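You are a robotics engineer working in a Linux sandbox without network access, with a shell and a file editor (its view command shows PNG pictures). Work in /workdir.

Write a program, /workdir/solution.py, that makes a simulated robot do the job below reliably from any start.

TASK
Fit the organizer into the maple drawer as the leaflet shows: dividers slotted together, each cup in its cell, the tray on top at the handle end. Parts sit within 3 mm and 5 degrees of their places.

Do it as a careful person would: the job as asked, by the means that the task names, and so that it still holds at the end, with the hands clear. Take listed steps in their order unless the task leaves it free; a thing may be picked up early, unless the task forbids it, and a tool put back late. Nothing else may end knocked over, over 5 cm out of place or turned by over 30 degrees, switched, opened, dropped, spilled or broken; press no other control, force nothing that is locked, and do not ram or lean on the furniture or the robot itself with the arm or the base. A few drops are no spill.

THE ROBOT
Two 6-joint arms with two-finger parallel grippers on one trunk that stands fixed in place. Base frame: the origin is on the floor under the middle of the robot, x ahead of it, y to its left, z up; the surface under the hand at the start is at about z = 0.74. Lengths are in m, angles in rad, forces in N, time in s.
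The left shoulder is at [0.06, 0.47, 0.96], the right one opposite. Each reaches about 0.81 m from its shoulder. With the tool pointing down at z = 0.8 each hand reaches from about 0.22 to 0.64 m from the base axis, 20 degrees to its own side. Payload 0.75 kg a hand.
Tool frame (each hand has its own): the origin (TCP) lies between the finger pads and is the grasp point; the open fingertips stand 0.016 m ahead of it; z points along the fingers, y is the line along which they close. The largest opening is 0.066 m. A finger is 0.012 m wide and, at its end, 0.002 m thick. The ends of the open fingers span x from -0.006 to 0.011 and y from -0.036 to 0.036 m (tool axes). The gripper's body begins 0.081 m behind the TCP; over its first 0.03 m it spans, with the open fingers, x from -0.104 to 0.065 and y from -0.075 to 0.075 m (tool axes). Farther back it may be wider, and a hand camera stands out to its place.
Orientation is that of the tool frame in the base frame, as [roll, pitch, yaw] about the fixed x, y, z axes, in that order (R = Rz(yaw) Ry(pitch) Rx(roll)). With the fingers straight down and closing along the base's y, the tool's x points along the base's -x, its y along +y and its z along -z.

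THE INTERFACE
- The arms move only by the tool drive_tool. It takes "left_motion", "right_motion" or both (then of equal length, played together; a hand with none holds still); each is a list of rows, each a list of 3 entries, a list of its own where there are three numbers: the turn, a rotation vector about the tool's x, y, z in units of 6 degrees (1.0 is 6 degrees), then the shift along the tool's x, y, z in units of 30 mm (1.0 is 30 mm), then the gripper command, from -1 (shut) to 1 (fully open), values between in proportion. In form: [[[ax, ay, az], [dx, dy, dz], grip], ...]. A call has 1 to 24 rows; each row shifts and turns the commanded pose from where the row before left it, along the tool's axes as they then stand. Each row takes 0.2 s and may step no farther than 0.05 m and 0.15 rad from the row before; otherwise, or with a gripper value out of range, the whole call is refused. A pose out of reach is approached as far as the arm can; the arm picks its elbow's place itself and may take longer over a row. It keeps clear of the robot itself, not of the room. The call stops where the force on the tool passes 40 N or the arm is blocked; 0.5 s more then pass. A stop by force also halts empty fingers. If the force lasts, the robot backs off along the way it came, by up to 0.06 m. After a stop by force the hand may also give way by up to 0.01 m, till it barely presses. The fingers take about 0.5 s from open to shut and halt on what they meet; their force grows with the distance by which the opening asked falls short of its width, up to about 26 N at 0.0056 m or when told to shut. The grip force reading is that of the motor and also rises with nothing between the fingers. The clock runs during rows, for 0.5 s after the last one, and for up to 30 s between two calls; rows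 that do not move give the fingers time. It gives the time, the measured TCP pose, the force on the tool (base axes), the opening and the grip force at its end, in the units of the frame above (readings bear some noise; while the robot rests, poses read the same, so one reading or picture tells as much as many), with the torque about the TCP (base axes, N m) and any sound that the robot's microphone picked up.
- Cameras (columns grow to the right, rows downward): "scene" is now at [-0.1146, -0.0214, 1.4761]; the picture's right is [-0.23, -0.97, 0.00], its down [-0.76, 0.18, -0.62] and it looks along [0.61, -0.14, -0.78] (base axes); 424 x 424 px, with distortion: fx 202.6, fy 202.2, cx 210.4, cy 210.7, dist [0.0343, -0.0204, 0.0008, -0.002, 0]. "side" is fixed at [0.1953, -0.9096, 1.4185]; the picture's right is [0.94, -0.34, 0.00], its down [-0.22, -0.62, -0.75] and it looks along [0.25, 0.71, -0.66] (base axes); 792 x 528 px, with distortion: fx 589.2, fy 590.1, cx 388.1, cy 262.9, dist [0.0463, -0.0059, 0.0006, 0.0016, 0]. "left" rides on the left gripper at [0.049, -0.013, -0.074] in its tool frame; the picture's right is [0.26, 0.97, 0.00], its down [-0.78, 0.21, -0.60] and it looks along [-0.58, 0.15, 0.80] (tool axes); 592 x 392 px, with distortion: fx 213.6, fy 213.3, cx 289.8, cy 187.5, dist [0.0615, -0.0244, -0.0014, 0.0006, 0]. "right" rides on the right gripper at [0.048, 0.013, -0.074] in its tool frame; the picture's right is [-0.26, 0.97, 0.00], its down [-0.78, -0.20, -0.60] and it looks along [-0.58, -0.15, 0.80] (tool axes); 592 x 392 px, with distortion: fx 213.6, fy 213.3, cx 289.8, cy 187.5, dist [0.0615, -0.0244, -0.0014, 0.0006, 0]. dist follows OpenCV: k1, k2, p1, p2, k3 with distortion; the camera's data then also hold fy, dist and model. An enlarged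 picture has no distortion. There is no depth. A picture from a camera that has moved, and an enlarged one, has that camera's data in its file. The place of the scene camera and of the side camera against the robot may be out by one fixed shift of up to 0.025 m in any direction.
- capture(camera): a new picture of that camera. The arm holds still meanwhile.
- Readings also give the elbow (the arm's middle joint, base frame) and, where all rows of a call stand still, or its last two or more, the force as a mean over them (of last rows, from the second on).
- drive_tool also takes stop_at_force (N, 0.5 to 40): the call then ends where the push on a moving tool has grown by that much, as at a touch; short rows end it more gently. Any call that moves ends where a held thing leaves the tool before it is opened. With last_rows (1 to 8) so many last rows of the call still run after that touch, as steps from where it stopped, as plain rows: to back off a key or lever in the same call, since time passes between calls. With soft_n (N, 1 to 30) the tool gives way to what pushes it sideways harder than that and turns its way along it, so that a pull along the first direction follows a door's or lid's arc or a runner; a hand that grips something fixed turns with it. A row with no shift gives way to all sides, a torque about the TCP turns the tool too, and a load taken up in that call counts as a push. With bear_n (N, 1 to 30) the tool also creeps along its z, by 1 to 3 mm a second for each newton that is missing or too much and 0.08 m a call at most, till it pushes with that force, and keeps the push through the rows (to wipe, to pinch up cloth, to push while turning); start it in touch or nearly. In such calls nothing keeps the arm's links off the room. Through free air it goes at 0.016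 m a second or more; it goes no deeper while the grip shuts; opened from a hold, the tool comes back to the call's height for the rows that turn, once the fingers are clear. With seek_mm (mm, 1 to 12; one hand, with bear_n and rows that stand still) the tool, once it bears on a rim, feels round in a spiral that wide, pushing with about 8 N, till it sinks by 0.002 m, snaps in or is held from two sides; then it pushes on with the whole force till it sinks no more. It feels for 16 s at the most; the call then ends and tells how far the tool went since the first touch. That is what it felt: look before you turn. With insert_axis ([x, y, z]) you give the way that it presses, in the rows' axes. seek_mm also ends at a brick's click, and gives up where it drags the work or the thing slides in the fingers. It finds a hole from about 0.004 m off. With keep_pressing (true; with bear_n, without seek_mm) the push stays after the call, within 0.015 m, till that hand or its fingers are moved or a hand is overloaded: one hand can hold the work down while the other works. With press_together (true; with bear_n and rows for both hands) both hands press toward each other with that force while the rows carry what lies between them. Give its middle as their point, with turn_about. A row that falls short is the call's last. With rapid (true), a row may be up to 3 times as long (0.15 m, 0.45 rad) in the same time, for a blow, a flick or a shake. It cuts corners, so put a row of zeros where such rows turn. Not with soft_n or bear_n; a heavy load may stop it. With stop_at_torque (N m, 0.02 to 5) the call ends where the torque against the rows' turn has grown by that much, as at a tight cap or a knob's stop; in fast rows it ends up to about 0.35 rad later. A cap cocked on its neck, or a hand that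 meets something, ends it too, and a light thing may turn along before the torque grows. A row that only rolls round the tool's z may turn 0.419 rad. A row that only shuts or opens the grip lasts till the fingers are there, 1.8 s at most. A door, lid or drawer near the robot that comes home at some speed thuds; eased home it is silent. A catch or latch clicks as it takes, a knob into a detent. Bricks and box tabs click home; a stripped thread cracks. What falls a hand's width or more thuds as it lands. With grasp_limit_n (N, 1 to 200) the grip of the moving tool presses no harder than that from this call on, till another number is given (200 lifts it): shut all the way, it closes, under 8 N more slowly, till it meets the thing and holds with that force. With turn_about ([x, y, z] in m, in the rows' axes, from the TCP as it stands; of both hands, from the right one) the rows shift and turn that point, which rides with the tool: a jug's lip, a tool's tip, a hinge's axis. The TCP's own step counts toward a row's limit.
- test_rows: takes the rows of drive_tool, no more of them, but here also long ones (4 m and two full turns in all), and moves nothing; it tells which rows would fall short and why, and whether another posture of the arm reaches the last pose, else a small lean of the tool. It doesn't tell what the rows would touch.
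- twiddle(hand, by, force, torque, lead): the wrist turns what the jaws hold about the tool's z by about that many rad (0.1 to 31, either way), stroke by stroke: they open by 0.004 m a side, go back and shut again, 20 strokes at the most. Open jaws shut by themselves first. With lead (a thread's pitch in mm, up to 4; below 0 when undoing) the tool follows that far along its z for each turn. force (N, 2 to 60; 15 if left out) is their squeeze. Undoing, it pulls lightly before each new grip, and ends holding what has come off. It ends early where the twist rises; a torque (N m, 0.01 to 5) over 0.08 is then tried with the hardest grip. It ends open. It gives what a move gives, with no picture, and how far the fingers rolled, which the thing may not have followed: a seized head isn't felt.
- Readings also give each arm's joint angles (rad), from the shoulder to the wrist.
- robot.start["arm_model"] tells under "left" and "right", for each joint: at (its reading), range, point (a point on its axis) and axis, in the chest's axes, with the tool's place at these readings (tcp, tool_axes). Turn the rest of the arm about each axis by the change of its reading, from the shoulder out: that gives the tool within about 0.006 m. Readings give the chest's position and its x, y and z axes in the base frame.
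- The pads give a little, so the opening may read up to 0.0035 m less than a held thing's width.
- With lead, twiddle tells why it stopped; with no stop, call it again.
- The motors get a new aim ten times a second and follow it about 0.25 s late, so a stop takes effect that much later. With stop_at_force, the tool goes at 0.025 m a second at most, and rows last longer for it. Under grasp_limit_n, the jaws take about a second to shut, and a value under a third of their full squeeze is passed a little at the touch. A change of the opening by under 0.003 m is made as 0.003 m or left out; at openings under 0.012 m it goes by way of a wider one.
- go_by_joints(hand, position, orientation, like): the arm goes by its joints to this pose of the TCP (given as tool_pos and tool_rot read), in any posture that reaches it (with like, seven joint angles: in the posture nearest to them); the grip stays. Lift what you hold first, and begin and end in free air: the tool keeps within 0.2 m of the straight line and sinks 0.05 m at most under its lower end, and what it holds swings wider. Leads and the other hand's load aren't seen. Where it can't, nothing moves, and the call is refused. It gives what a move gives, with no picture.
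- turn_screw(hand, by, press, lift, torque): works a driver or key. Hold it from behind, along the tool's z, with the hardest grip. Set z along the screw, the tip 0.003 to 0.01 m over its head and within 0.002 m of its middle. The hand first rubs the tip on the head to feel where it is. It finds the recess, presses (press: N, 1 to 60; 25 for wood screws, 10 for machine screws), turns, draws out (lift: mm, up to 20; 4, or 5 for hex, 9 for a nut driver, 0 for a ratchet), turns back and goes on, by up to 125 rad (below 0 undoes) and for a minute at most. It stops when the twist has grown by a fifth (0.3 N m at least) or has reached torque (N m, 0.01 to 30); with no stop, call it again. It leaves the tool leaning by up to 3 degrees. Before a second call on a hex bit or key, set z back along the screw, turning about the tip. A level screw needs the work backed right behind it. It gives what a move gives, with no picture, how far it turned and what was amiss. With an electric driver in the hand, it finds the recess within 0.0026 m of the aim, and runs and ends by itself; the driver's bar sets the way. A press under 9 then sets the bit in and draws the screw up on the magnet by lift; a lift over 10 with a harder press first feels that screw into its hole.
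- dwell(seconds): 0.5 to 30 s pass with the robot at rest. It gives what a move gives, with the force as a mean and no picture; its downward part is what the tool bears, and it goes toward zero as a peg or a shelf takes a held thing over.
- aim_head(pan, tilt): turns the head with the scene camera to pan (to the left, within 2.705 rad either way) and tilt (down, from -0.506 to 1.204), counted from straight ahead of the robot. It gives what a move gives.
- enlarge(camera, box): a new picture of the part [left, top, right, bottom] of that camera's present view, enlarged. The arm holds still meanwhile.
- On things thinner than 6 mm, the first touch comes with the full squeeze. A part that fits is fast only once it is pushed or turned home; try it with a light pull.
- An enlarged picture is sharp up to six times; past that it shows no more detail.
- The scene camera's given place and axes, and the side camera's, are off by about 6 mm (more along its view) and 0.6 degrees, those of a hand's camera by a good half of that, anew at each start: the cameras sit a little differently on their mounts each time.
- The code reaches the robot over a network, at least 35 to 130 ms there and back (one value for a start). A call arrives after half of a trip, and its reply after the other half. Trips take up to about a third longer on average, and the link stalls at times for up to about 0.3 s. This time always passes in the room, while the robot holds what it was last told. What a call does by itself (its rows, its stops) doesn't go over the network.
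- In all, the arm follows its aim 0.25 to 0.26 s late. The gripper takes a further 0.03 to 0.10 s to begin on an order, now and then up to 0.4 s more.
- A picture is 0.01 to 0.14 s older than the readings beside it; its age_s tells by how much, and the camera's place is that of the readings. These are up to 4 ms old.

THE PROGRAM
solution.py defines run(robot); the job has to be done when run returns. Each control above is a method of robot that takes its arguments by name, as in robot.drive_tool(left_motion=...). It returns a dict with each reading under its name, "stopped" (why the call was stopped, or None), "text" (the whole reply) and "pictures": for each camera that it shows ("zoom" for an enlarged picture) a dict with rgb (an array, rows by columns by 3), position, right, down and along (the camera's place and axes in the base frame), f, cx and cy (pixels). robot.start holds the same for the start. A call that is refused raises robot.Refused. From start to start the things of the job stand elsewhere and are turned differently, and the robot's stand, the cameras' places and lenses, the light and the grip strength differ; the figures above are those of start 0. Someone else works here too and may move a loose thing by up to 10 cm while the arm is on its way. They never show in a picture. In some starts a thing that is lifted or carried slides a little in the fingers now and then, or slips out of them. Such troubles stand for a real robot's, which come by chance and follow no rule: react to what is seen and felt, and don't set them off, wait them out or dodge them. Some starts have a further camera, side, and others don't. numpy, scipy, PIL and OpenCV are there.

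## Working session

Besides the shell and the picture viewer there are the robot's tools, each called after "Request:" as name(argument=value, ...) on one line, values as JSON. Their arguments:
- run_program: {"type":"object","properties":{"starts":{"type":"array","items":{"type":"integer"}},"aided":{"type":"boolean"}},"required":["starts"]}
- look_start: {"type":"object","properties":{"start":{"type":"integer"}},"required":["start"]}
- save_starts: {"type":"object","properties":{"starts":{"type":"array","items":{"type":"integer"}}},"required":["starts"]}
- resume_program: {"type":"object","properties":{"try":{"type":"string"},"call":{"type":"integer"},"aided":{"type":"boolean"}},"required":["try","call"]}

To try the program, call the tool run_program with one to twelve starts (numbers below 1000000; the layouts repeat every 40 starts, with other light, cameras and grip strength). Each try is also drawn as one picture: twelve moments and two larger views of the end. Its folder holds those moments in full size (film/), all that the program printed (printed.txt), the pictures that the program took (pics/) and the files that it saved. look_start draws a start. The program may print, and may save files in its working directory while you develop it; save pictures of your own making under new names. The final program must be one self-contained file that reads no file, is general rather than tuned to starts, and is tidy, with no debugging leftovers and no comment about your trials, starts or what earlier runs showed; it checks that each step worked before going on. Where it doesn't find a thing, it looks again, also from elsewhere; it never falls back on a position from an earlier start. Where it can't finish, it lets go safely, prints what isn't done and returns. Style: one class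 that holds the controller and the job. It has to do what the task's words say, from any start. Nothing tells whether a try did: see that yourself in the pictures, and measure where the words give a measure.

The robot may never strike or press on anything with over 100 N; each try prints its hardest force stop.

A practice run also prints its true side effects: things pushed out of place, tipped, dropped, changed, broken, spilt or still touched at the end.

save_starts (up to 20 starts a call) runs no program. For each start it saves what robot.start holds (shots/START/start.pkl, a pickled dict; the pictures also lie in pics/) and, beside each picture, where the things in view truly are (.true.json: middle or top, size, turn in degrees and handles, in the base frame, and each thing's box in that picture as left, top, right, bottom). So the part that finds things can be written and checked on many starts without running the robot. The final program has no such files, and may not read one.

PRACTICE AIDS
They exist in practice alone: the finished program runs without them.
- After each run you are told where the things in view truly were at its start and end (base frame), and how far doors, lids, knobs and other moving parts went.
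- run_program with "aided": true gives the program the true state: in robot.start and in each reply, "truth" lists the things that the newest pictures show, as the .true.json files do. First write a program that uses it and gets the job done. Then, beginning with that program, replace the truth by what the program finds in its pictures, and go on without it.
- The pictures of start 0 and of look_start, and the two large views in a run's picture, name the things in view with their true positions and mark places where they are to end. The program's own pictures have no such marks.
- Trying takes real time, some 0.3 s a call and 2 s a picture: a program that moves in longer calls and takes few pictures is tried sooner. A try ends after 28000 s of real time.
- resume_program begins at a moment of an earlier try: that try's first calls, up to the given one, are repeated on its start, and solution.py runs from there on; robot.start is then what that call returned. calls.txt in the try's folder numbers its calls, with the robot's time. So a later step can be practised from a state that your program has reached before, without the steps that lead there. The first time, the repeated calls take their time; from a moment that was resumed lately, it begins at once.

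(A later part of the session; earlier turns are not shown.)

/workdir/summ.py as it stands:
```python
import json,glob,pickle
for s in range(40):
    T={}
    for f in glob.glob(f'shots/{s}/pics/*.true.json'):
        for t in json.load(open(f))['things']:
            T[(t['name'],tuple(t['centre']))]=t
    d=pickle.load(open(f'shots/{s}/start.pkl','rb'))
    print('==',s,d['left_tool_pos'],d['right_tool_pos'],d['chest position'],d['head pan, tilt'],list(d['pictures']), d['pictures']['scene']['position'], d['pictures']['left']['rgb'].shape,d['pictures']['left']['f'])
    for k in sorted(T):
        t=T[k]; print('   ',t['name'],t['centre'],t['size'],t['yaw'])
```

```bash
cd /workdir; python3 summ.py | tail -n +221 | grep -v "cross div\|long div"
```

```text
    white organizer cup [0.419, -0.407, 0.776] [0.056, 0.056, 0.06] -35.0
== 21 [0.268, 0.1099, 1.0639] [0.3203, -0.1488, 1.0493] [0.0, 0.0, 0.96] [-0.106, 0.813] ['scene', 'right', 'left', 'side'] [-0.1064 -0.0108  1.4844] (392, 592, 3) 213.6
    blue organizer cup [0.747, -0.351, 0.774] [0.056, 0.056, 0.06] -105.0
    maple drawer case [0.576, -0.061, 0.79] [0.379, 0.25, 0.1] -93.0
    sliding top tray [0.585, -0.465, 0.757] [0.056, 0.206, 0.022] -101.0
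    white organizer cup [0.511, -0.331, 0.776] [0.056, 0.056, 0.06] -102.0
== 22 [0.3777, 0.1774, 0.9984] [0.2641, -0.1178, 1.0799] [-0.0, 0.0002, 0.96] [-0.154, 1.037] ['scene', 'right', 'left', 'side'] [-0.125  -0.0127  1.4636] (392, 592, 3) 213.6
    blue organizer cup [0.59, -0.341, 0.776] [0.056, 0.056, 0.06] -86.0
    divider board [0.512, 0.261, 0.75] [0.17, 0.3, 0.02] -83.0
    maple drawer case [0.552, -0.074, 0.79] [0.379, 0.25, 0.1] -87.0
    sliding top tray [0.581, -0.478, 0.757] [0.056, 0.206, 0.022] -132.0
    white organizer cup [0.436, -0.429, 0.776] [0.056, 0.056, 0.06] 13.0
== 23 [0.3024, 0.185, 1.0916] [0.2736, -0.0932, 1.0523] [-0.0001, -0.0001, 0.96] [0.059, 0.871] ['scene', 'right', 'left', 'side'] [-0.1102  0.0059  1.4786] (392, 592, 3) 213.6
    blue organizer cup [0.527, -0.272, 0.776] [0.056, 0.056, 0.06] 51.0
    divider board [0.446, 0.345, 0.75] [0.17, 0.3, 0.02] -114.0
    maple drawer case [0.457, -0.016, 0.79] [0.379, 0.25, 0.1] -90.0
    sliding top tray [0.483, -0.422, 0.756] [0.056, 0.206, 0.022] -73.0
    white organizer cup [0.355, -0.288, 0.776] [0.056, 0.056, 0.06] -113.0
== 24 [0.3305, 0.2565, 1.0668] [0.3374, -0.101, 0.9729] [0.0001, -0.0001, 0.9603] [0.003, 0.988] ['scene', 'right', 'left', 'side'] [-1.1970e-01  2.0000e-04  1.4678e+00] (392, 592, 3) 213.6
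    blue organizer cup [0.566, -0.247, 0.776] [0.056, 0.056, 0.06] -25.0
    cup board [0.448, -0.31, 0.743] [0.17, 0.3, 0.006] -85.0
    divider board [0.513, 0.354, 0.75] [0.17, 0.3, 0.02] -89.0
    maple drawer case [0.487, 0.035, 0.79] [0.379, 0.25, 0.1] -82.0
    sliding top tray [0.452, -0.393, 0.757] [0.056, 0.206, 0.022] 80.0
    white organizer cup [0.415, -0.288, 0.776] [0.056, 0.056, 0.06] 84.0
== 25 [0.3512, 0.0237, 0.9708] [0.3866, -0.3689, 1.0167] [0.0001, -0.0001, 0.9599] [-0.353, 1.059] ['scene', 'right', 'left', 'side'] [-0.131  -0.0279  1.4619] (392, 592, 3) 213.6
    blue organizer cup [0.534, -0.451, 0.776] [0.056, 0.056, 0.06] 151.0
    cup board [0.432, -0.502, 0.743] [0.17, 0.3, 0.006] -94.0
    divider board [0.434, 0.126, 0.75] [0.17, 0.3, 0.02] -96.0
    maple drawer case [0.408, -0.192, 0.79] [0.379, 0.25, 0.1] -90.0
    sliding top tray [0.429, -0.549, 0.757] [0.056, 0.206, 0.022] -94.0
    white organizer cup [0.299, -0.45, 0.776] [0.056, 0.056, 0.06] -112.0
== 26 [0.3318, 0.1223, 1.0421] [0.3256, -0.1369, 1.0451] [0.0, -0.0002, 0.9601] [0.038, 0.843] ['scene', 'right', 'left', 'side'] [-0.108   0.0038  1.4815] (392, 592, 3) 213.6
    blue organizer cup [0.632, -0.388, 0.776] [0.056, 0.056, 0.06] -101.0
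    divider board [0.506, 0.244, 0.75] [0.17, 0.3, 0.02] -67.0
    maple drawer case [0.495, -0.117, 0.79] [0.379, 0.25, 0.1] -93.0
    sliding top tray [0.555, -0.543, 0.757] [0.056, 0.206, 0.022] 70.0
    white organizer cup [0.398, -0.424, 0.776] [0.056, 0.056, 0.06] -50.0
== 27 [0.335, 0.1119, 0.9942] [0.2599, -0.1268, 1.0881] [0.0, 0.0, 0.9598] [-0.161, 0.665] ['scene', 'right', 'left', 'side'] [-0.0979 -0.0177  1.5001] (392, 592, 3) 213.6
    blue organizer cup [0.569, -0.451, 0.776] [0.056, 0.056, 0.06] 20.0
    divider board [0.527, 0.227, 0.75] [0.17, 0.3, 0.02] -87.0
    maple drawer case [0.519, -0.121, 0.79] [0.379, 0.25, 0.1] -84.0
    sliding top tray [0.492, -0.532, 0.757] [0.056, 0.206, 0.022] -86.0
    white organizer cup [0.353, -0.431, 0.776] [0.056, 0.056, 0.06] -29.0
== 28 [0.3453, 0.0731, 0.9939] [0.3664, -0.2512, 1.0156] [-0.0, 0.0, 0.96] [-0.093, 0.895] ['scene', 'right', 'left', 'side'] [-0.1123 -0.0088  1.4763] (392, 592, 3) 213.6
    blue organizer cup [0.566, -0.482, 0.776] [0.056, 0.056, 0.06] -179.0
    cup board [0.541, -0.508, 0.743] [0.17, 0.3, 0.006] -96.0
    divider board [0.454, 0.154, 0.75] [0.17, 0.3, 0.02] -104.0
    maple drawer case [0.449, -0.174, 0.79] [0.379, 0.25, 0.1] -90.0
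    sliding top tray [0.537, -0.555, 0.757] [0.056, 0.206, 0.022] -96.0
    white organizer cup [0.428, -0.427, 0.776] [0.056, 0.056, 0.06] 149.0
== 29 [0.346, 0.0711, 1.0293] [0.453, -0.3292, 1.0126] [-0.0, -0.0001, 0.9601] [-0.141, 0.944] ['scene', 'right', 'left', 'side'] [-0.1169 -0.0129  1.4718] (392, 592, 3) 213.6
    blue organizer cup [0.584, -0.444, 0.776] [0.056, 0.056, 0.06] -36.0
    cup board [0.445, -0.495, 0.743] [0.17, 0.3, 0.006] -90.0
    divider board [0.455, 0.193, 0.75] [0.17, 0.3, 0.02] -80.0
    drawer leaflet [0.84, -0.264, 0.873] [0.42, 0.193, 0.265] -70.0
    maple drawer case [0.436, -0.168, 0.79] [0.379, 0.25, 0.1] -104.0
    sliding top tray [0.496, -0.596, 0.755] [0.056, 0.206, 0.022] -95.0
    white organizer cup [0.362, -0.446, 0.776] [0.056, 0.056, 0.06] -177.0
== 30 [0.2605, 0.1281, 1.0707] [0.3185, -0.1529, 1.0437] [-0.0, 0.0, 0.96] [-0.119, 0.756] ['scene', 'right', 'left', 'side'] [-0.1027 -0.0124  1.4902] (392, 592, 3) 213.6
    blue organizer cup [0.582, -0.334, 0.775] [0.056, 0.056, 0.06] -120.0
    cup board [0.416, -0.389, 0.743] [0.17, 0.3, 0.006] -95.0
    divider board [0.449, 0.286, 0.75] [0.17, 0.3, 0.02] -81.0
    maple drawer case [0.474, -0.065, 0.79] [0.379, 0.25, 0.1] -95.0
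    sliding top tray [0.43, -0.486, 0.756] [0.056, 0.206, 0.022] -101.0
    white organizer cup [0.401, -0.352, 0.776] [0.056, 0.056, 0.06] 148.0
== 31 [0.2607, 0.1279, 1.0767] [0.336, -0.1054, 1.0399] [0.0, 0.0, 0.96] [0.024, 0.988] ['scene', 'right', 'left', 'side'] [-0.1197  0.0021  1.4679] (392, 592, 3) 213.6
    blue organizer cup [0.658, -0.336, 0.776] [0.056, 0.056, 0.06] -173.0
    cup board [0.525, -0.349, 0.743] [0.17, 0.3, 0.006] -104.0
    maple drawer case [0.495, -0.038, 0.79] [0.379, 0.25, 0.1] 177.0
    sliding top tray [0.514, -0.395, 0.757] [0.056, 0.206, 0.022] -104.0
    white organizer cup [0.446, -0.285, 0.776] [0.056, 0.056, 0.06] 3.0
== 32 [0.2656, 0.1161, 1.0746] [0.3233, -0.1435, 1.0541] [-0.0001, -0.0002, 0.96] [-0.028, 0.695] ['scene', 'right', 'left', 'side'] [-0.0982 -0.003   1.4969] (392, 592, 3) 213.6
    blue organizer cup [0.703, -0.362, 0.776] [0.056, 0.056, 0.06] 174.0
    maple drawer case [0.54, -0.075, 0.79] [0.379, 0.25, 0.1] -92.0
    sliding top tray [0.594, -0.476, 0.757] [0.056, 0.206, 0.022] -98.0
    white organizer cup [0.473, -0.354, 0.776] [0.056, 0.056, 0.06] -127.0
== 33 [0.3803, 0.1726, 0.9732] [0.3175, -0.1554, 1.0531] [-0.0, -0.0002, 0.9598] [-0.113, 0.892] ['scene', 'right', 'left', 'side'] [-0.1122 -0.0108  1.4767] (392, 592, 3) 213.6
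    blue organizer cup [0.69, -0.407, 0.776] [0.056, 0.056, 0.06] -99.0
    divider board [0.574, 0.284, 0.75] [0.17, 0.3, 0.02] -81.0
    maple drawer case [0.577, -0.061, 0.79] [0.379, 0.25, 0.1] -82.0
    sliding top tray [0.522, -0.48, 0.757] [0.056, 0.206, 0.022] -105.0
    white organizer cup [0.531, -0.363, 0.776] [0.056, 0.056, 0.06] 100.0
== 34 [0.3544, 0.222, 1.0582] [0.3342, -0.1125, 1.0277] [-0.0001, 0.0002, 0.96] [0.021, 0.998] ['scene', 'right', 'left', 'side'] [-0.1205  0.0018  1.467 ] (392, 592, 3) 213.6
    blue organizer cup [0.595, -0.26, 0.776] [0.056, 0.056, 0.06] -131.0
    cup board [0.53, -0.313, 0.743] [0.17, 0.3, 0.006] -102.0
    divider board [0.521, 0.373, 0.75] [0.17, 0.3, 0.02] -79.0
    maple drawer case [0.5, -0.037, 0.79] [0.379, 0.25, 0.1] -179.0
    sliding top tray [0.531, -0.391, 0.757] [0.056, 0.206, 0.022] -133.0
    white organizer cup [0.438, -0.227, 0.776] [0.056, 0.056, 0.06] 176.0
== 35 [0.2643, 0.1183, 1.0849] [0.3318, -0.1202, 1.0024] [-0.0, -0.0, 0.9601] [-0.038, 1.025] ['scene', 'right', 'left', 'side'] [-0.1229 -0.0033  1.4648] (392, 592, 3) 213.6
    blue organizer cup [0.561, -0.376, 0.776] [0.056, 0.056, 0.06] 9.0
    cup board [0.512, -0.408, 0.743] [0.17, 0.3, 0.006] -98.0
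    divider board [0.445, 0.283, 0.75] [0.17, 0.3, 0.02] -105.0
    maple drawer case [0.411, -0.07, 0.79] [0.379, 0.25, 0.1] -98.0
    sliding top tray [0.509, -0.477, 0.757] [0.056, 0.206, 0.022] -117.0
    white organizer cup [0.428, -0.32, 0.776] [0.056, 0.056, 0.06] 176.0
== 36 [0.3068, 0.1764, 1.0958] [0.3428, -0.0789, 1.0015] [0.0, 0.0001, 0.9601] [-0.037, 0.911] ['scene', 'right', 'left', 'side'] [-0.1132 -0.0034  1.4748] (392, 592, 3) 213.6
    blue organizer cup [0.562, -0.252, 0.775] [0.056, 0.056, 0.06] -114.0
    cup board [0.545, -0.345, 0.743] [0.17, 0.3, 0.006] -90.0
    divider board [0.544, 0.317, 0.75] [0.17, 0.3, 0.02] -89.0
    maple drawer case [0.519, 0.0, 0.79] [0.379, 0.25, 0.1] -83.0
    sliding top tray [0.534, -0.439, 0.756] [0.056, 0.206, 0.022] 65.0
    white organizer cup [0.42, -0.27, 0.776] [0.056, 0.056, 0.06] -144.0
== 37 [0.3333, 0.1181, 1.0292] [0.3037, -0.1817, 1.0898] [0.0001, 0.0001, 0.9601] [-0.157, 0.998] ['scene', 'right', 'left', 'side'] [-0.1216 -0.0136  1.467 ] (392, 592, 3) 213.6
    blue organizer cup [0.569, -0.354, 0.776] [0.056, 0.056, 0.06] -98.0
    cup board [0.422, -0.399, 0.743] [0.17, 0.3, 0.006] -87.0
    divider board [0.51, 0.255, 0.75] [0.17, 0.3, 0.02] -88.0
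    maple drawer case [0.452, -0.148, 0.79] [0.379, 0.25, 0.1] -177.0
    sliding top tray [0.512, -0.477, 0.757] [0.056, 0.206, 0.022] -117.0
    white organizer cup [0.357, -0.421, 0.776] [0.056, 0.056, 0.06] 78.0
== 38 [0.3708, 0.1915, 1.0042] [0.3362, -0.1038, 0.9737] [-0.0001, 0.0002, 0.9601] [-0.133, 0.796] ['scene', 'right', 'left', 'side'] [-0.1056 -0.0137  1.4861] (392, 592, 3) 213.6
    blue organizer cup [0.639, -0.332, 0.775] [0.056, 0.056, 0.06] 59.0
    divider board [0.577, 0.276, 0.75] [0.17, 0.3, 0.02] -89.0
    maple drawer case [0.585, -0.049, 0.79] [0.379, 0.25, 0.1] -94.0
    sliding top tray [0.624, -0.473, 0.757] [0.056, 0.206, 0.022] -88.0
    white organizer cup [0.527, -0.352, 0.775] [0.056, 0.056, 0.06] 99.0
== 39 [0.3169, 0.1589, 1.0881] [0.3243, -0.1388, 1.0261] [-0.0, 0.0001, 0.96] [-0.019, 1.021] ['scene', 'right', 'left', 'side'] [-0.1225 -0.0016  1.465 ] (392, 592, 3) 213.6
    blue organizer cup [0.594, -0.37, 0.776] [0.056, 0.056, 0.06] 8.0
    cup board [0.469, -0.398, 0.743] [0.17, 0.3, 0.006] -93.0
    divider board [0.446, 0.293, 0.75] [0.17, 0.3, 0.02] -66.0
    maple drawer case [0.477, -0.064, 0.79] [0.379, 0.25, 0.1] -89.0
    sliding top tray [0.466, -0.445, 0.757] [0.056, 0.206, 0.022] -93.0
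    white organizer cup [0.403, -0.313, 0.776] [0.056, 0.056, 0.06] 3.0
```

View /workdir/v/side0.png

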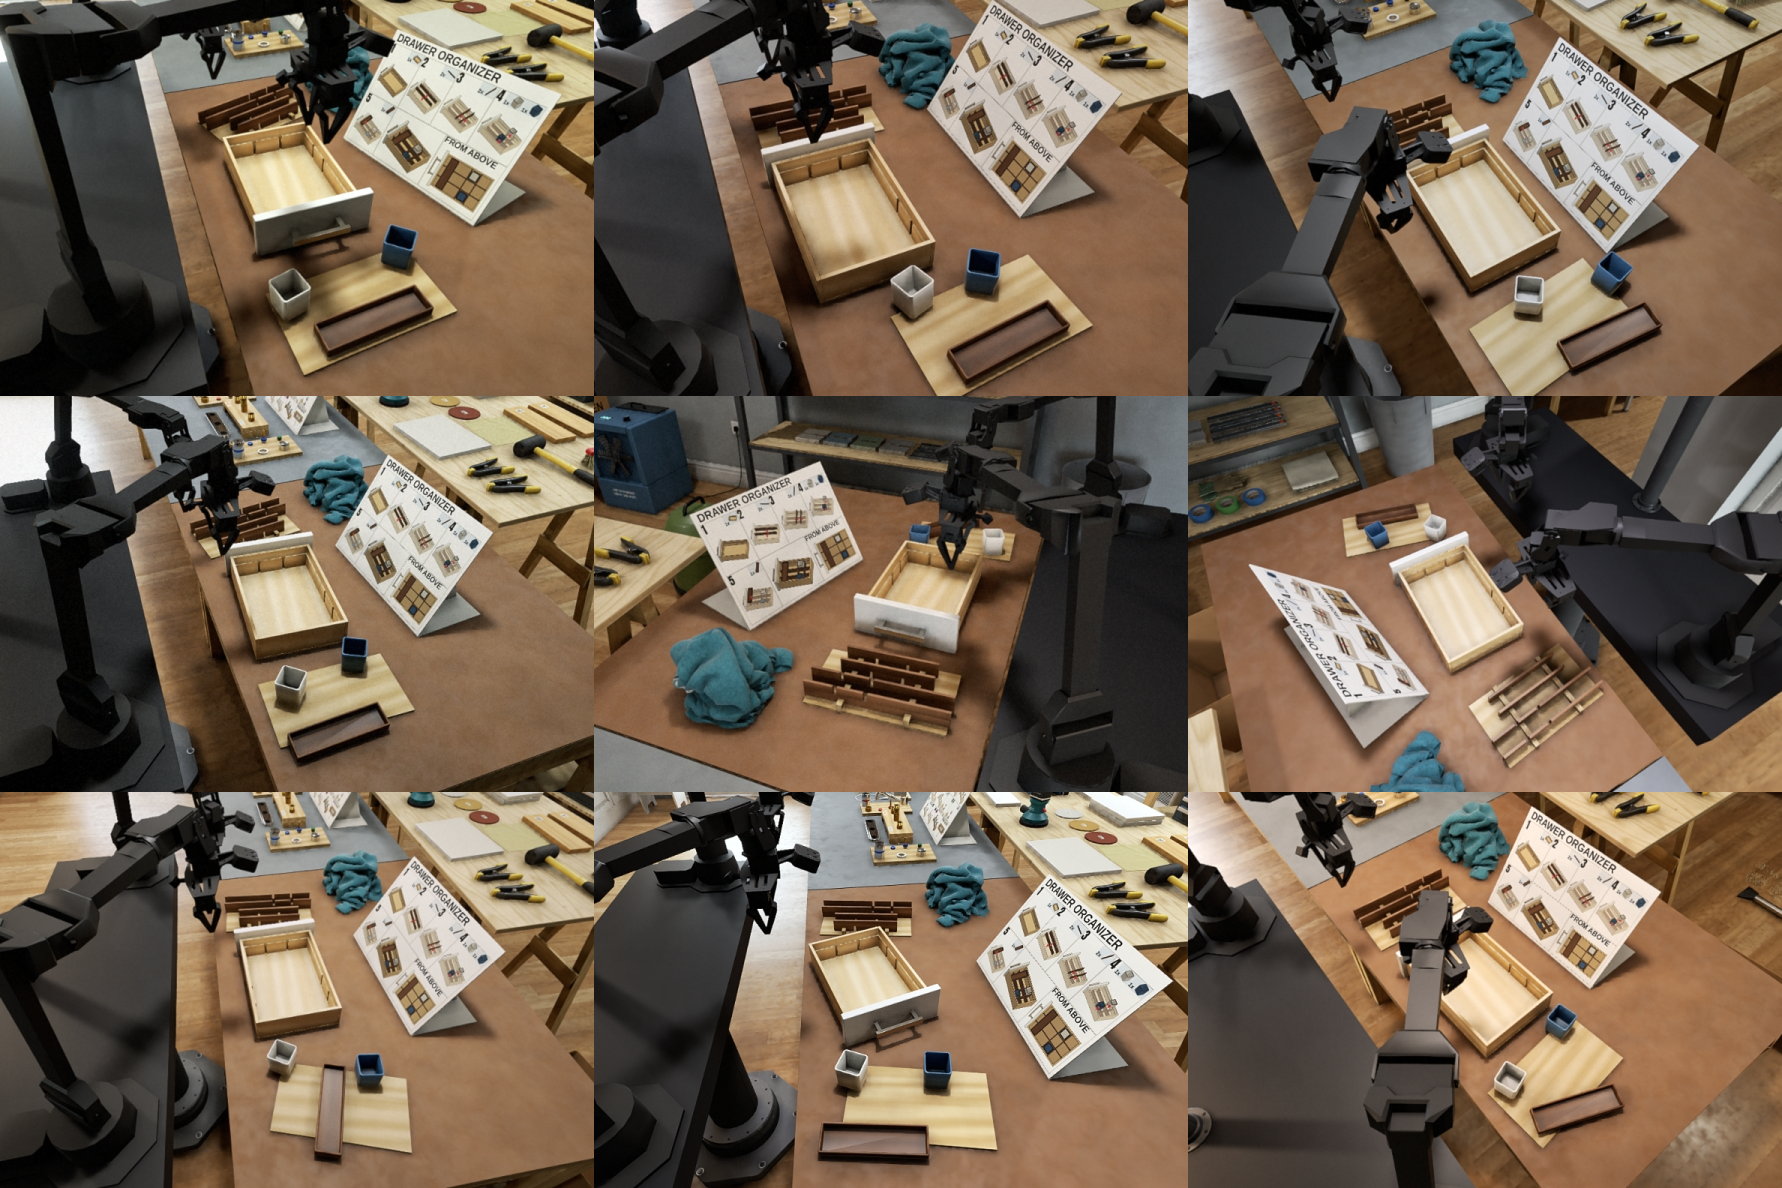

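View /workdir/v/leaf0.png

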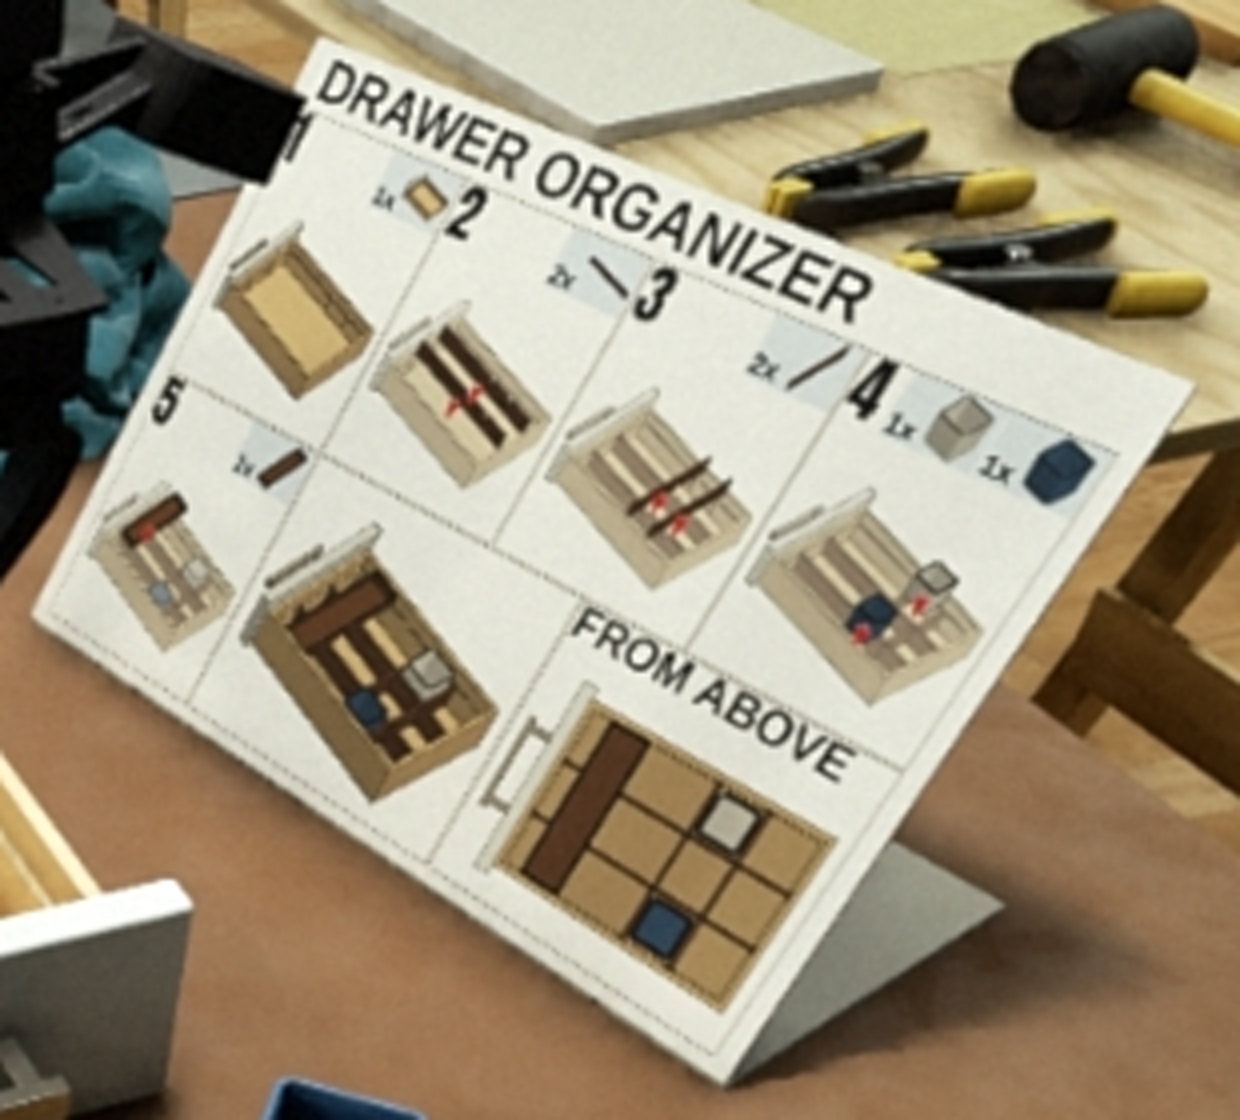

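```bash
cd /workdir; python3 -c "
import cv2,numpy as np
for k in range(5):
    ims=[cv2.imread(f'shots/{s}/pics/000_side.png') for s in range(k*6+4,k*6+10)]
    cv2.imwrite(f'v/side{k}.png',np.vstack([np.hstack(ims[i*2:i*2+2]) for i in range(3)]))
"
```

```text
(no output)
```

View /workdir/v/side1.png

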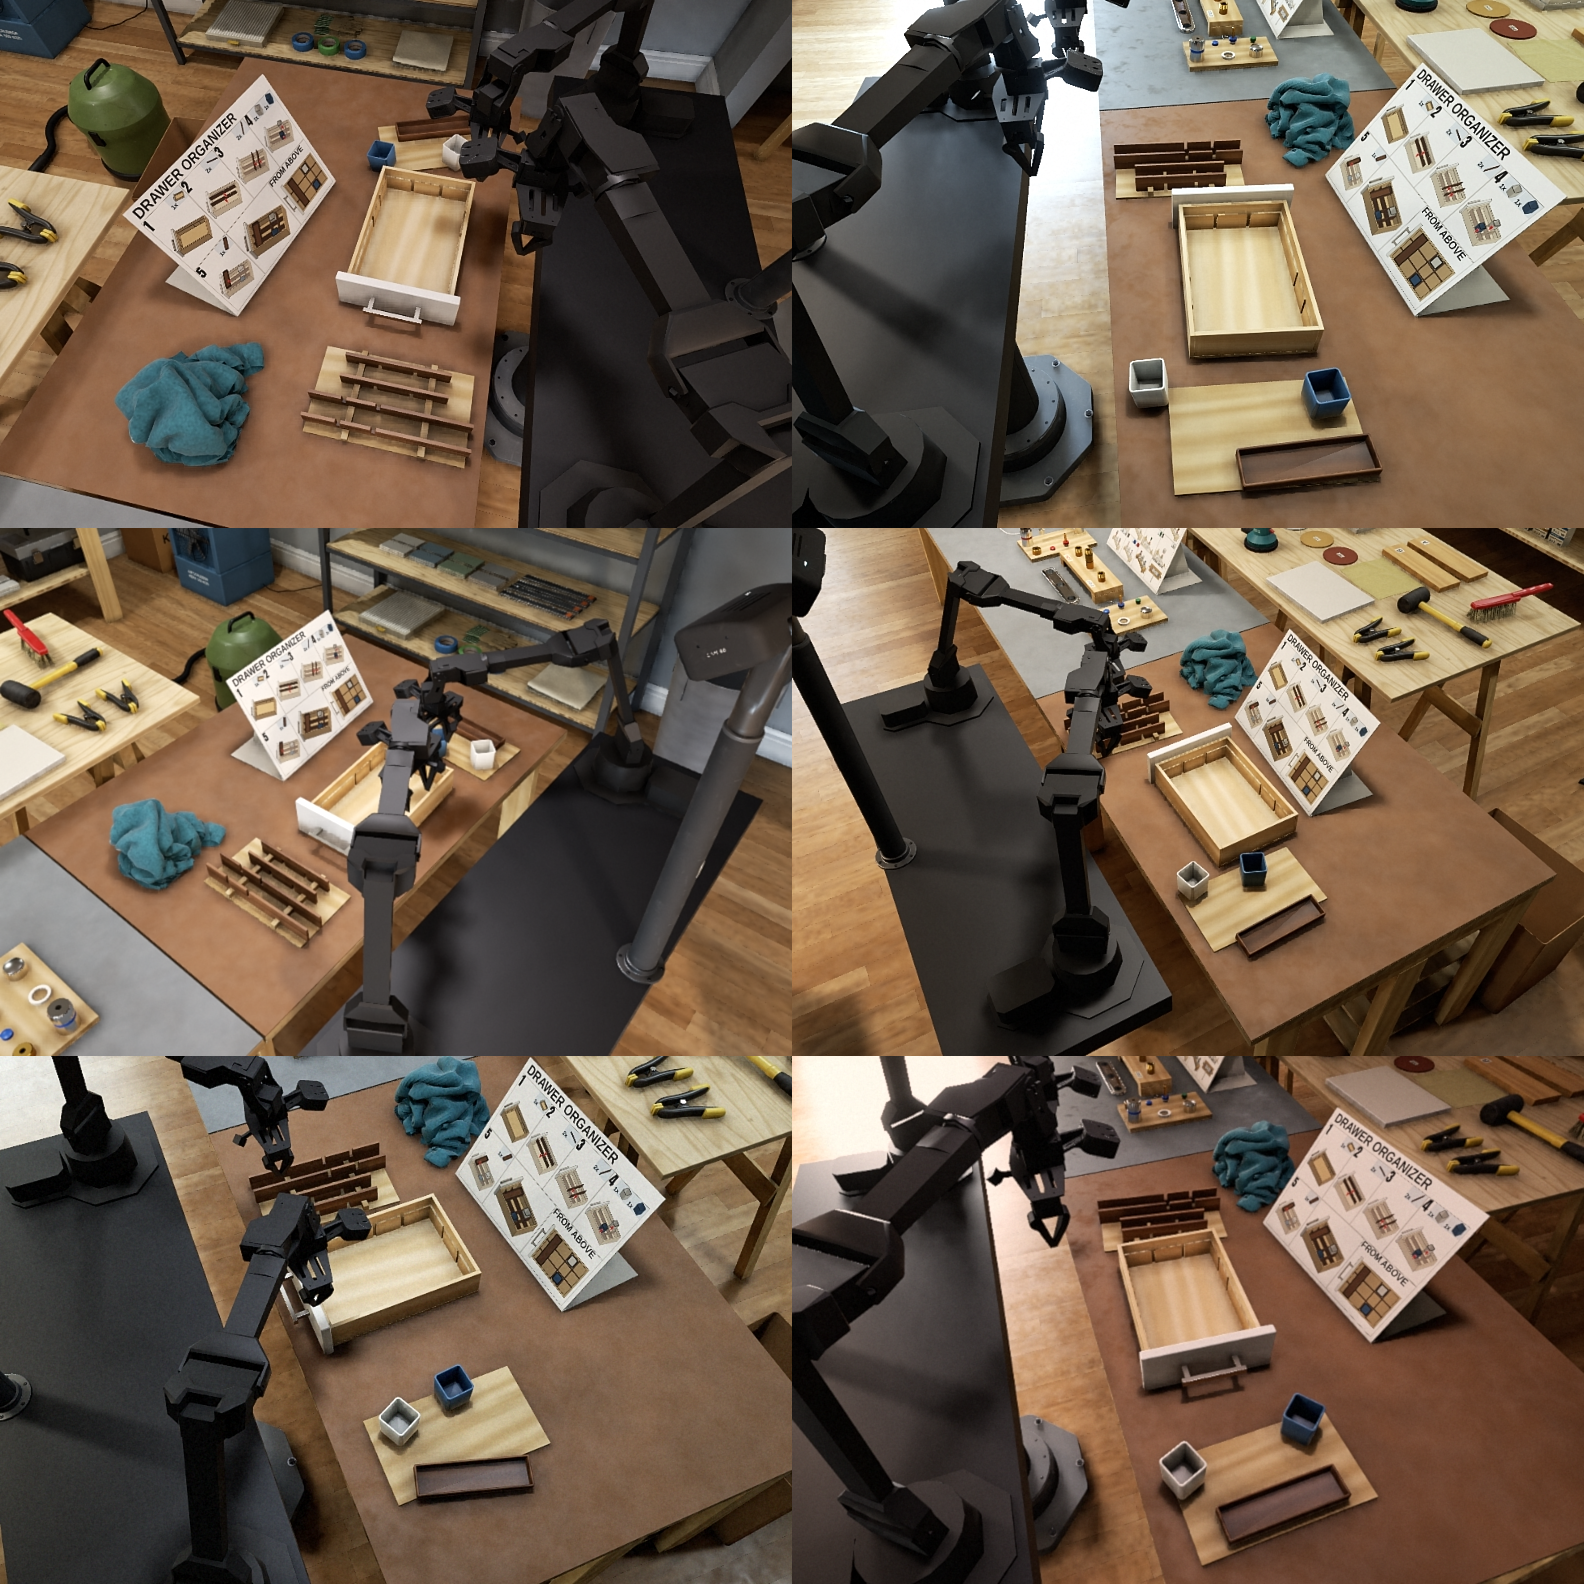

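Request:
look_start(start=14)

```text
time_s: 0.0
left_tool_pos: [0.3668, 0.2003, 1.0069]
left_tool_rot: [3.128, -0.017, 3.14]
left_contact_force: [0.3, -0.5, -0.5]
left_torque: [-0.02, 0.0, -0.01]
left_grip_width: 0.066
left_gripper_force: 0.0
left_joint angles: [0.721, 0.19, 0.0, 1.503, 0.0, 1.471, 0.717]
left_elbow: [0.1459, 0.394, 1.2429]
right_tool_pos: [0.3428, -0.0784, 0.9727]
right_tool_rot: [-3.123, -0.014, -3.135]
right_contact_force: [-0.4, 0.1, -0.2]
right_torque: [0.02, -0.01, 0.03]
right_grip_width: 0.066
right_gripper_force: 0.0
right_joint angles: [0.944, 0.471, 0.0, 1.194, 0.002, 1.503, 0.937]
right_elbow: [0.1709, -0.317, 1.2001]
chest position: [0.0, -0.0, 0.96]
chest axes: [[1.0, 0.0004, 0.0], [-0.0004, 1.0, 0.0], [0.0, 0.0, 1.0]]
head pan, tilt: [-0.04, 0.986]
pictures: runs/003_start14/pics/000_scene.png, runs/003_start14/pics/000_right.png, runs/003_start14/pics/000_left.png, runs/003_start14/pics/000_side.png
```

View /workdir/runs/003_start14/pics/000_side.png

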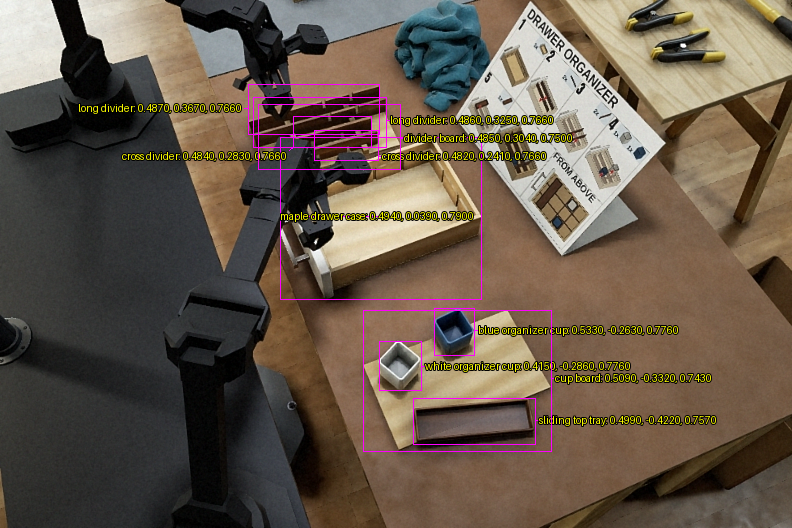

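```bash
cd /workdir; ls runs runs/*; python3 -c "
import cv2,numpy as np
ims=[cv2.resize(cv2.imread(f'shots/{s}/pics/000_scene.png'),None,fx=1,fy=1) for s in range(20,40)]
cv2.imwrite(f'v/scene.png',np.vstack([np.hstack([im[60:300] for im in ims[i*4:i*4+4]]) for i in range(5)]))
"
```

```text
runs:
003_start14

runs/003_start14:
pics
```

View /workdir/v/scene.png

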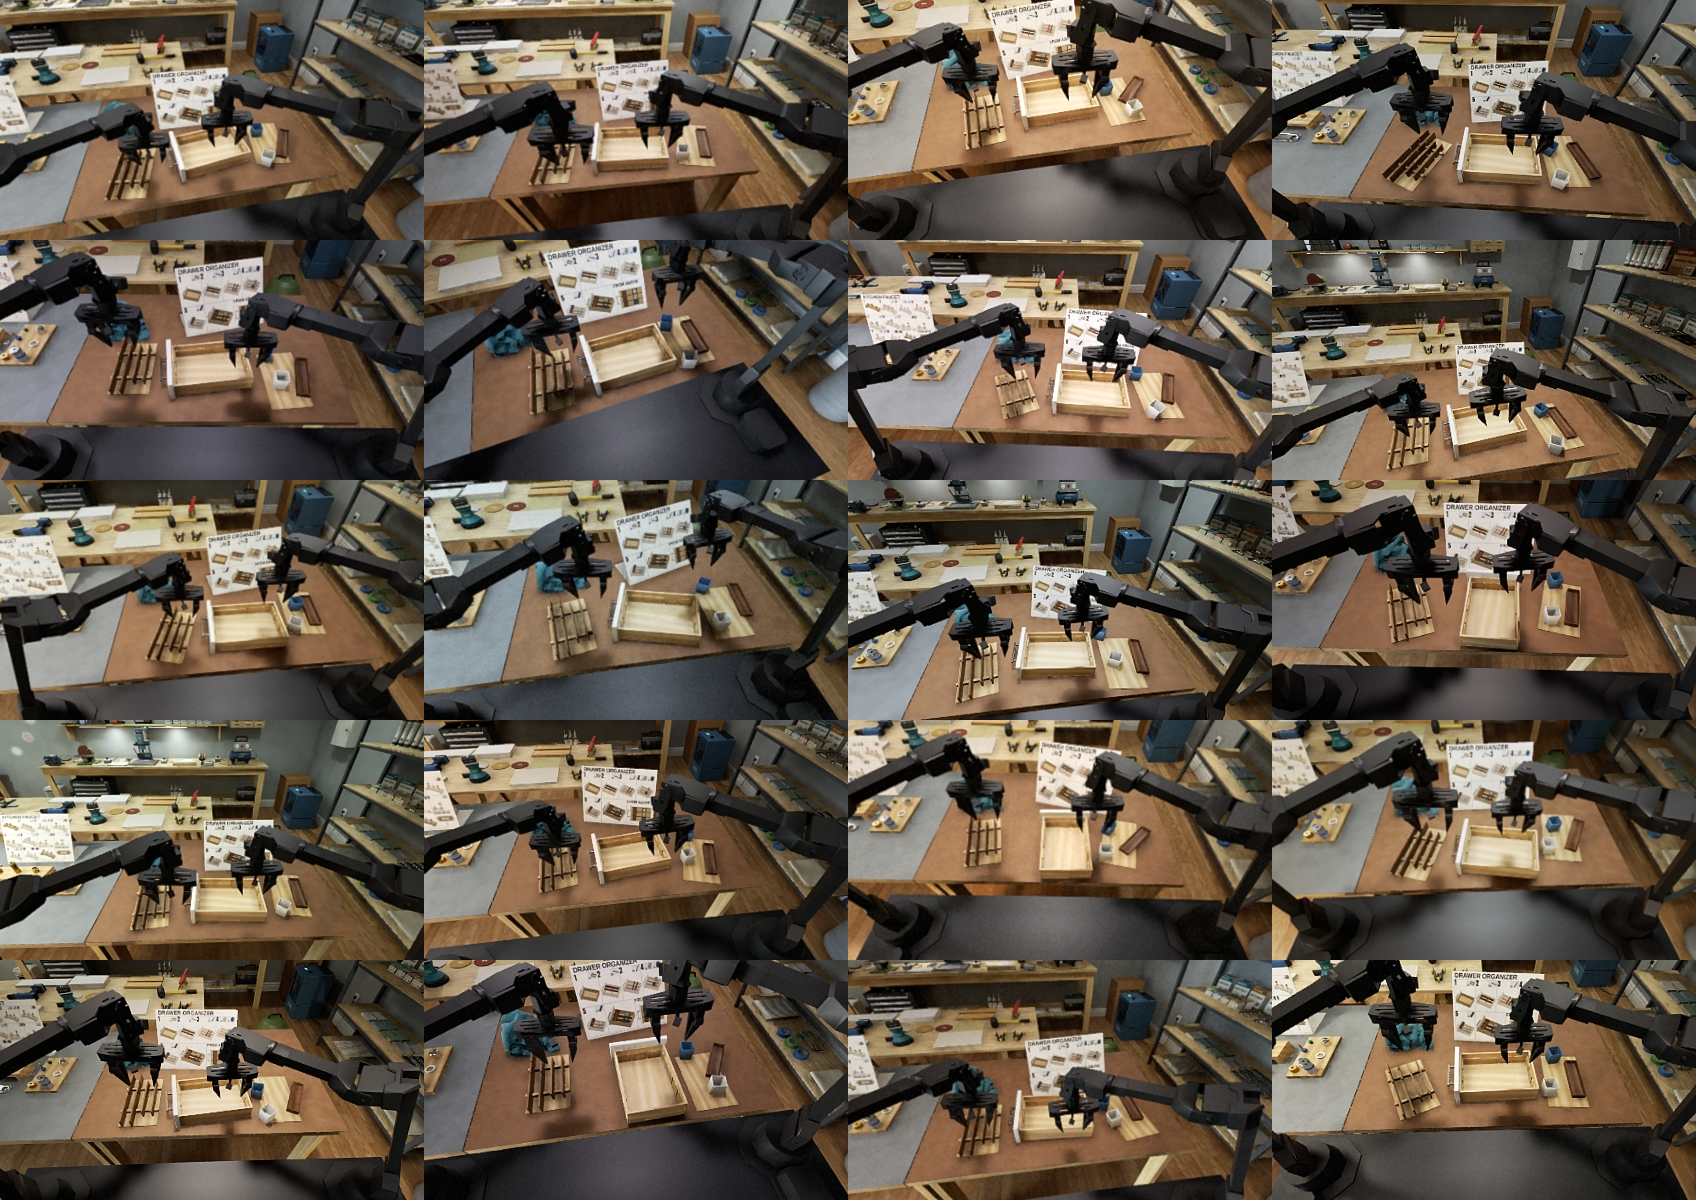

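```bash
cd /workdir; cat > base.py <<'E'
import numpy as np, json, pickle
from scipy.spatial.transform import Rotation as Rot
def down(yaw=0.0):
    return Rot.from_euler('z',yaw).as_matrix()@np.diag([-1.,1,-1])
class B:
    def __init__(s,robot):
        s.r=robot; s.last=robot.start; s.grip={'left':1.,'right':1.}; s.n=0
    def pose(s,h):
        return np.array(s.last[h+'_tool_pos']),Rot.from_euler('xyz',s.last[h+'_tool_rot']).as_matrix()
    def rows(s,h,p0,R0,p,R,n=None,step=0.03,turn=0.14):
        rv=Rot.from_matrix(R0.T@R).as_rotvec()
        if n is None: n=int(max(1,np.ceil(np.linalg.norm(p-p0)/step),np.ceil(np.linalg.norm(rv)/turn)))
        out=[];Rc=R0
        for i in range(n):
            out.append([list(rv/n/np.radians(6)),list(Rc.T@((p-p0)/n)/0.03),s.grip[h]])
            Rc=Rc@Rot.from_rotvec(rv/n).as_matrix()
        return out
    def drive(s,h,rows,**k):
        for i in range(0,len(rows),24):
            s.last=s.r.drive_tool(**{h+'_motion':rows[i:i+24]},**k)
            if s.last['stopped']: print('stopped',s.last['stopped']); break
        return s.last
    def go(s,h,p,R,**k):
        p0,R0=s.pose(h); p=np.array(p,float)
        s.drive(h,s.rows(h,p0,R0,p,R),**k)
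        p1,R1=s.pose(h)
        print('go',h,np.round(p,4),'err mm',np.round((p1-p)*1000,1),'deg',np.round(np.degrees(Rot.from_matrix(R1@R.T).as_rotvec()),2),'F',s.last[h+'_contact_force'],'t',s.last['time_s'])
    def cap(s,c):
        s.last=s.r.capture(camera=c); return s.last['pictures'][c]
    def zoom(s,c,box):
        r=s.r.enlarge(camera=c,box=[int(b) for b in box]); return r['pictures']['zoom']
def proj(pic,P):
    d=np.array(P)-pic['position']
    z=d@pic['along']
    return np.array([pic['cx']+pic['f']*(d@pic['right'])/z,pic['cy']+pic['f']*(d@pic['down'])/z])
E
cat > mk.sh <<'E'
#!/bin/bash
cat base.py $1 > solution.py
E
chmod +x mk.sh
cat > e1.py <<'E'
def run(robot):
    b=B(robot)
    print(robot.start.get('truth'))
    r=robot.enlarge(camera='side',box=[560,180,680,290]); print(r['text']); print({k:(v if k!='rgb' else v.shape) for k,v in r['pictures']['zoom'].items()})
    r=robot.enlarge(camera='scene',box=[160,160,270,250]); print({k:(v if k!='rgb' else v.shape) for k,v in r['pictures']['zoom'].items()})
    b.go('left',[0.42,0.19,0.90],down(np.radians(19)))
    print(b.last['text']); print(b.last.keys(), b.last['pictures'].keys())
    for i in range(3):
        b.drive('left',[[[0,0,0],[0,0,0],1]]); print(b.last['left_tool_pos'],b.last['left_tool_rot'])
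    b.cap('left')
    b.go('left',[0.40,0.12,0.88],down(np.radians(100)))
    b.cap('left')
    z=b.zoom('left',[150,0,450,200]); print({k:(v if k!='rgb' else v.shape) for k,v in z.items()})
    b.go('left',[0.35,0.35,1.0],down(0))
    b.go('right',[0.45,-0.18,0.93],down(0))
    b.cap('right')
    b.zoom('right',[150,0,450,200])
    b.go('right',[0.45,-0.18,0.90],down(np.pi/2))
    b.cap('right')
    b.zoom('right',[150,0,450,200])
    b.go('right',[0.55,-0.2,0.95],down(0)@Rot.from_euler('y',-0.4).as_matrix())
    b.cap('right')
    # small steps
    for d in [(1,0,0)]*6+[(-1,0,0)]*6+[(0,1,0)]*6+[(0,-1,0)]*6+[(0,0,1)]*5+[(0,0,-1)]*5:
        p0,R0=b.pose('right')
        b.drive('right',[[[0,0,0],list(R0.T@np.array(d)*0.002/0.03),1]])
        p1,R1=b.pose('right'); print(d,np.round((p1-p0)*1000,1),np.round(np.degrees(Rot.from_matrix(R1@R0.T).as_rotvec()),2),b.last['right_contact_force'],b.last['right_joint angles'])
    b.go('right',[0.35,-0.45,1.0],down(0))
    b.cap('scene')
    b.zoom('scene',[150,95,235,175])
E
./mk.sh e1.py
```

```text
(no output)
```

Request:
run_program(starts=[0], aided=true)

```text
start 0: the program crashed; ended at 4 s after 7 calls; force stops 0; side effects: none; picture: runs/004_start0/film.png
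truly, at the start (base frame, m): maple drawer case middle [0.449, -0.177, 0.79], turned 90.0 degrees; long divider middle [0.455, 0.249, 0.766], turned 19.0 degrees; cross divider middle [0.483, 0.17, 0.766], turned 19.0 degrees; long divider middle [0.469, 0.21, 0.766], turned 19.0 degrees; cross divider middle [0.496, 0.131, 0.766], turned 19.0 degrees; blue organizer cup middle [0.581, -0.431, 0.776], turned -43.0 degrees; white organizer cup middle [0.344, -0.465, 0.776], turned 14.0 degrees; sliding top tray middle [0.469, -0.547, 0.757], turned -86.0 degrees; divider board middle [0.476, 0.19, 0.75], turned -71.0 degrees; cup board middle [0.466, -0.5, 0.743], turned -86.0 degrees
truly, at the end (base frame, m): maple drawer case middle [0.449, -0.177, 0.79], turned 90.0 degrees; long divider middle [0.455, 0.249, 0.766], turned 19.0 degrees; cross divider middle [0.483, 0.17, 0.766], turned 19.0 degrees; long divider middle [0.469, 0.21, 0.766], turned 19.0 degrees; cross divider middle [0.496, 0.131, 0.766], turned 19.0 degrees; blue organizer cup middle [0.581, -0.431, 0.776], turned -43.0 degrees; white organizer cup middle [0.344, -0.465, 0.776], turned 14.0 degrees; sliding top tray middle [0.469, -0.547, 0.757], turned -86.0 degrees; divider board middle [0.476, 0.19, 0.75], turned -71.0 degrees; cup board middle [0.466, -0.5, 0.743], turned -86.0 degrees; teal crew t-shirt middle [0.772, 0.263, 0.784], its own corners (two of the hem, then the upper outer ends) [[0.678, 0.255, 0.743], [0.782, 0.282, 0.742], [0.691, 0.134, 0.752], [0.703, 0.322, 0.741]], the middle of its top edge [0.882, 0.231, 0.744], 12% lying open
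osition': array([-0.1146, -0.0214,  1.4761]), 'right': array([-0.2258, -0.9742,  0.    ]), 'down': array([-0.7616,  0.1765, -0.6236]), 'along': array([ 0.6075, -0.1408, -0.7818]), 'f': 783.1, 'cx': 193.9, 'cy': 234.0, 'age_s': 0.03, 'rgb': (424, 424, 3)}
go left [0.42 0.19 0.9 ] err mm [ 0.7 -4.2 -7.5] deg [ 0.03  0.55 -0.35] F [7.2, -4.8, -1.4] t 1.9
time_s: 1.9
left_tool_pos: [0.4207, 0.1858, 0.8925]
left_tool_rot: [3.138, -0.009, -2.816]
left_contact_force: [7.2, -4.8, -1.4]
left_torque: [0.06, 0.06, 0.0]
left_grip_width: 0.0659
left_gripper_force: 0.0
left_joint angles: [0.665, 0.445, 0.0, 1.511, 0.007, 1.192, 0.988]
left_elbow: [0.2042, 0.357, 1.205]
right_tool_pos: [0.4308, -0.3598, 1.0433]
right_tool_rot: [-3.136, -0.02, -3.14]
right_contact_force: [-1.8, -0.2, -0.7]
right_torque: [0.03, -0.11, -0.01]
right_grip_width: 0.0659
right_gripper_force: 0.0
right_joint angles: [0.288, 0.108, 0.0, 1.492, 0.002, 1.564, 0.284]
right_elbow: [0.1481, -0.4441, 1.252]
left joints allow a turn about the tool's z of: [4.014, -1.92]
chest position: [-0.0002, -0.0, 0.9599]
chest axes: [[1.0, 0.0, 0.0], [0.0, 1.0, 0.0], [0.0, 0.0, 1.0]]
head pan, tilt: [-0.227, 0.897]
dict_keys(['stopped', 'text', 'time_s', 'left_tool_pos', 'left_tool_rot', 'left_contact_force', 'left_torque', 'left_grip_width', 'left_gripper_force', 'left_joint angles', 'left_elbow', 'right_tool_pos', 'right_tool_rot', 'right_contact_force', 'right_torque', 'right_grip_width', 'right_gripper_force', 'right_joint angles', 'right_elbow', "left joints allow a turn about the tool's z of", 'chest position', 'chest axes', 'head pan, tilt', 'truth', 'pictures']) dict_keys([])
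[0.4203, 0.1854, 0.8925] [3.14, -0.01, -2.813]
[0.4203, 0.1855, 0.8925] [3.14, -0.01, -2.813]
[0.4203, 0.1856, 0.8926] [3.14, -0.012, -2.813]
Traceback (most recent call last):
  File "solution.py", line 46, in run
    b.go('left',[0.40,0.12,0.88],down(np.radians(100)))
    ~~~~^^^^^^^^^^^^^^^^^^^^^^^^^^^^^^^^^^^^^^^^^^^^^^^
  File "solution.py", line 24, in go
    p0,R0=s.pose(h); p=np.array(p,float)
          ~~~~~~^^^
  File "solution.py", line 9, in pose
    return np.array(s.last[h+'_tool_pos']),Rot.from_euler('xyz',s.last[h+'_tool_rot']).as_matrix()
                    ~~~~~~^^^^^^^^^^^^^^^
KeyError: 'left_tool_pos'
```

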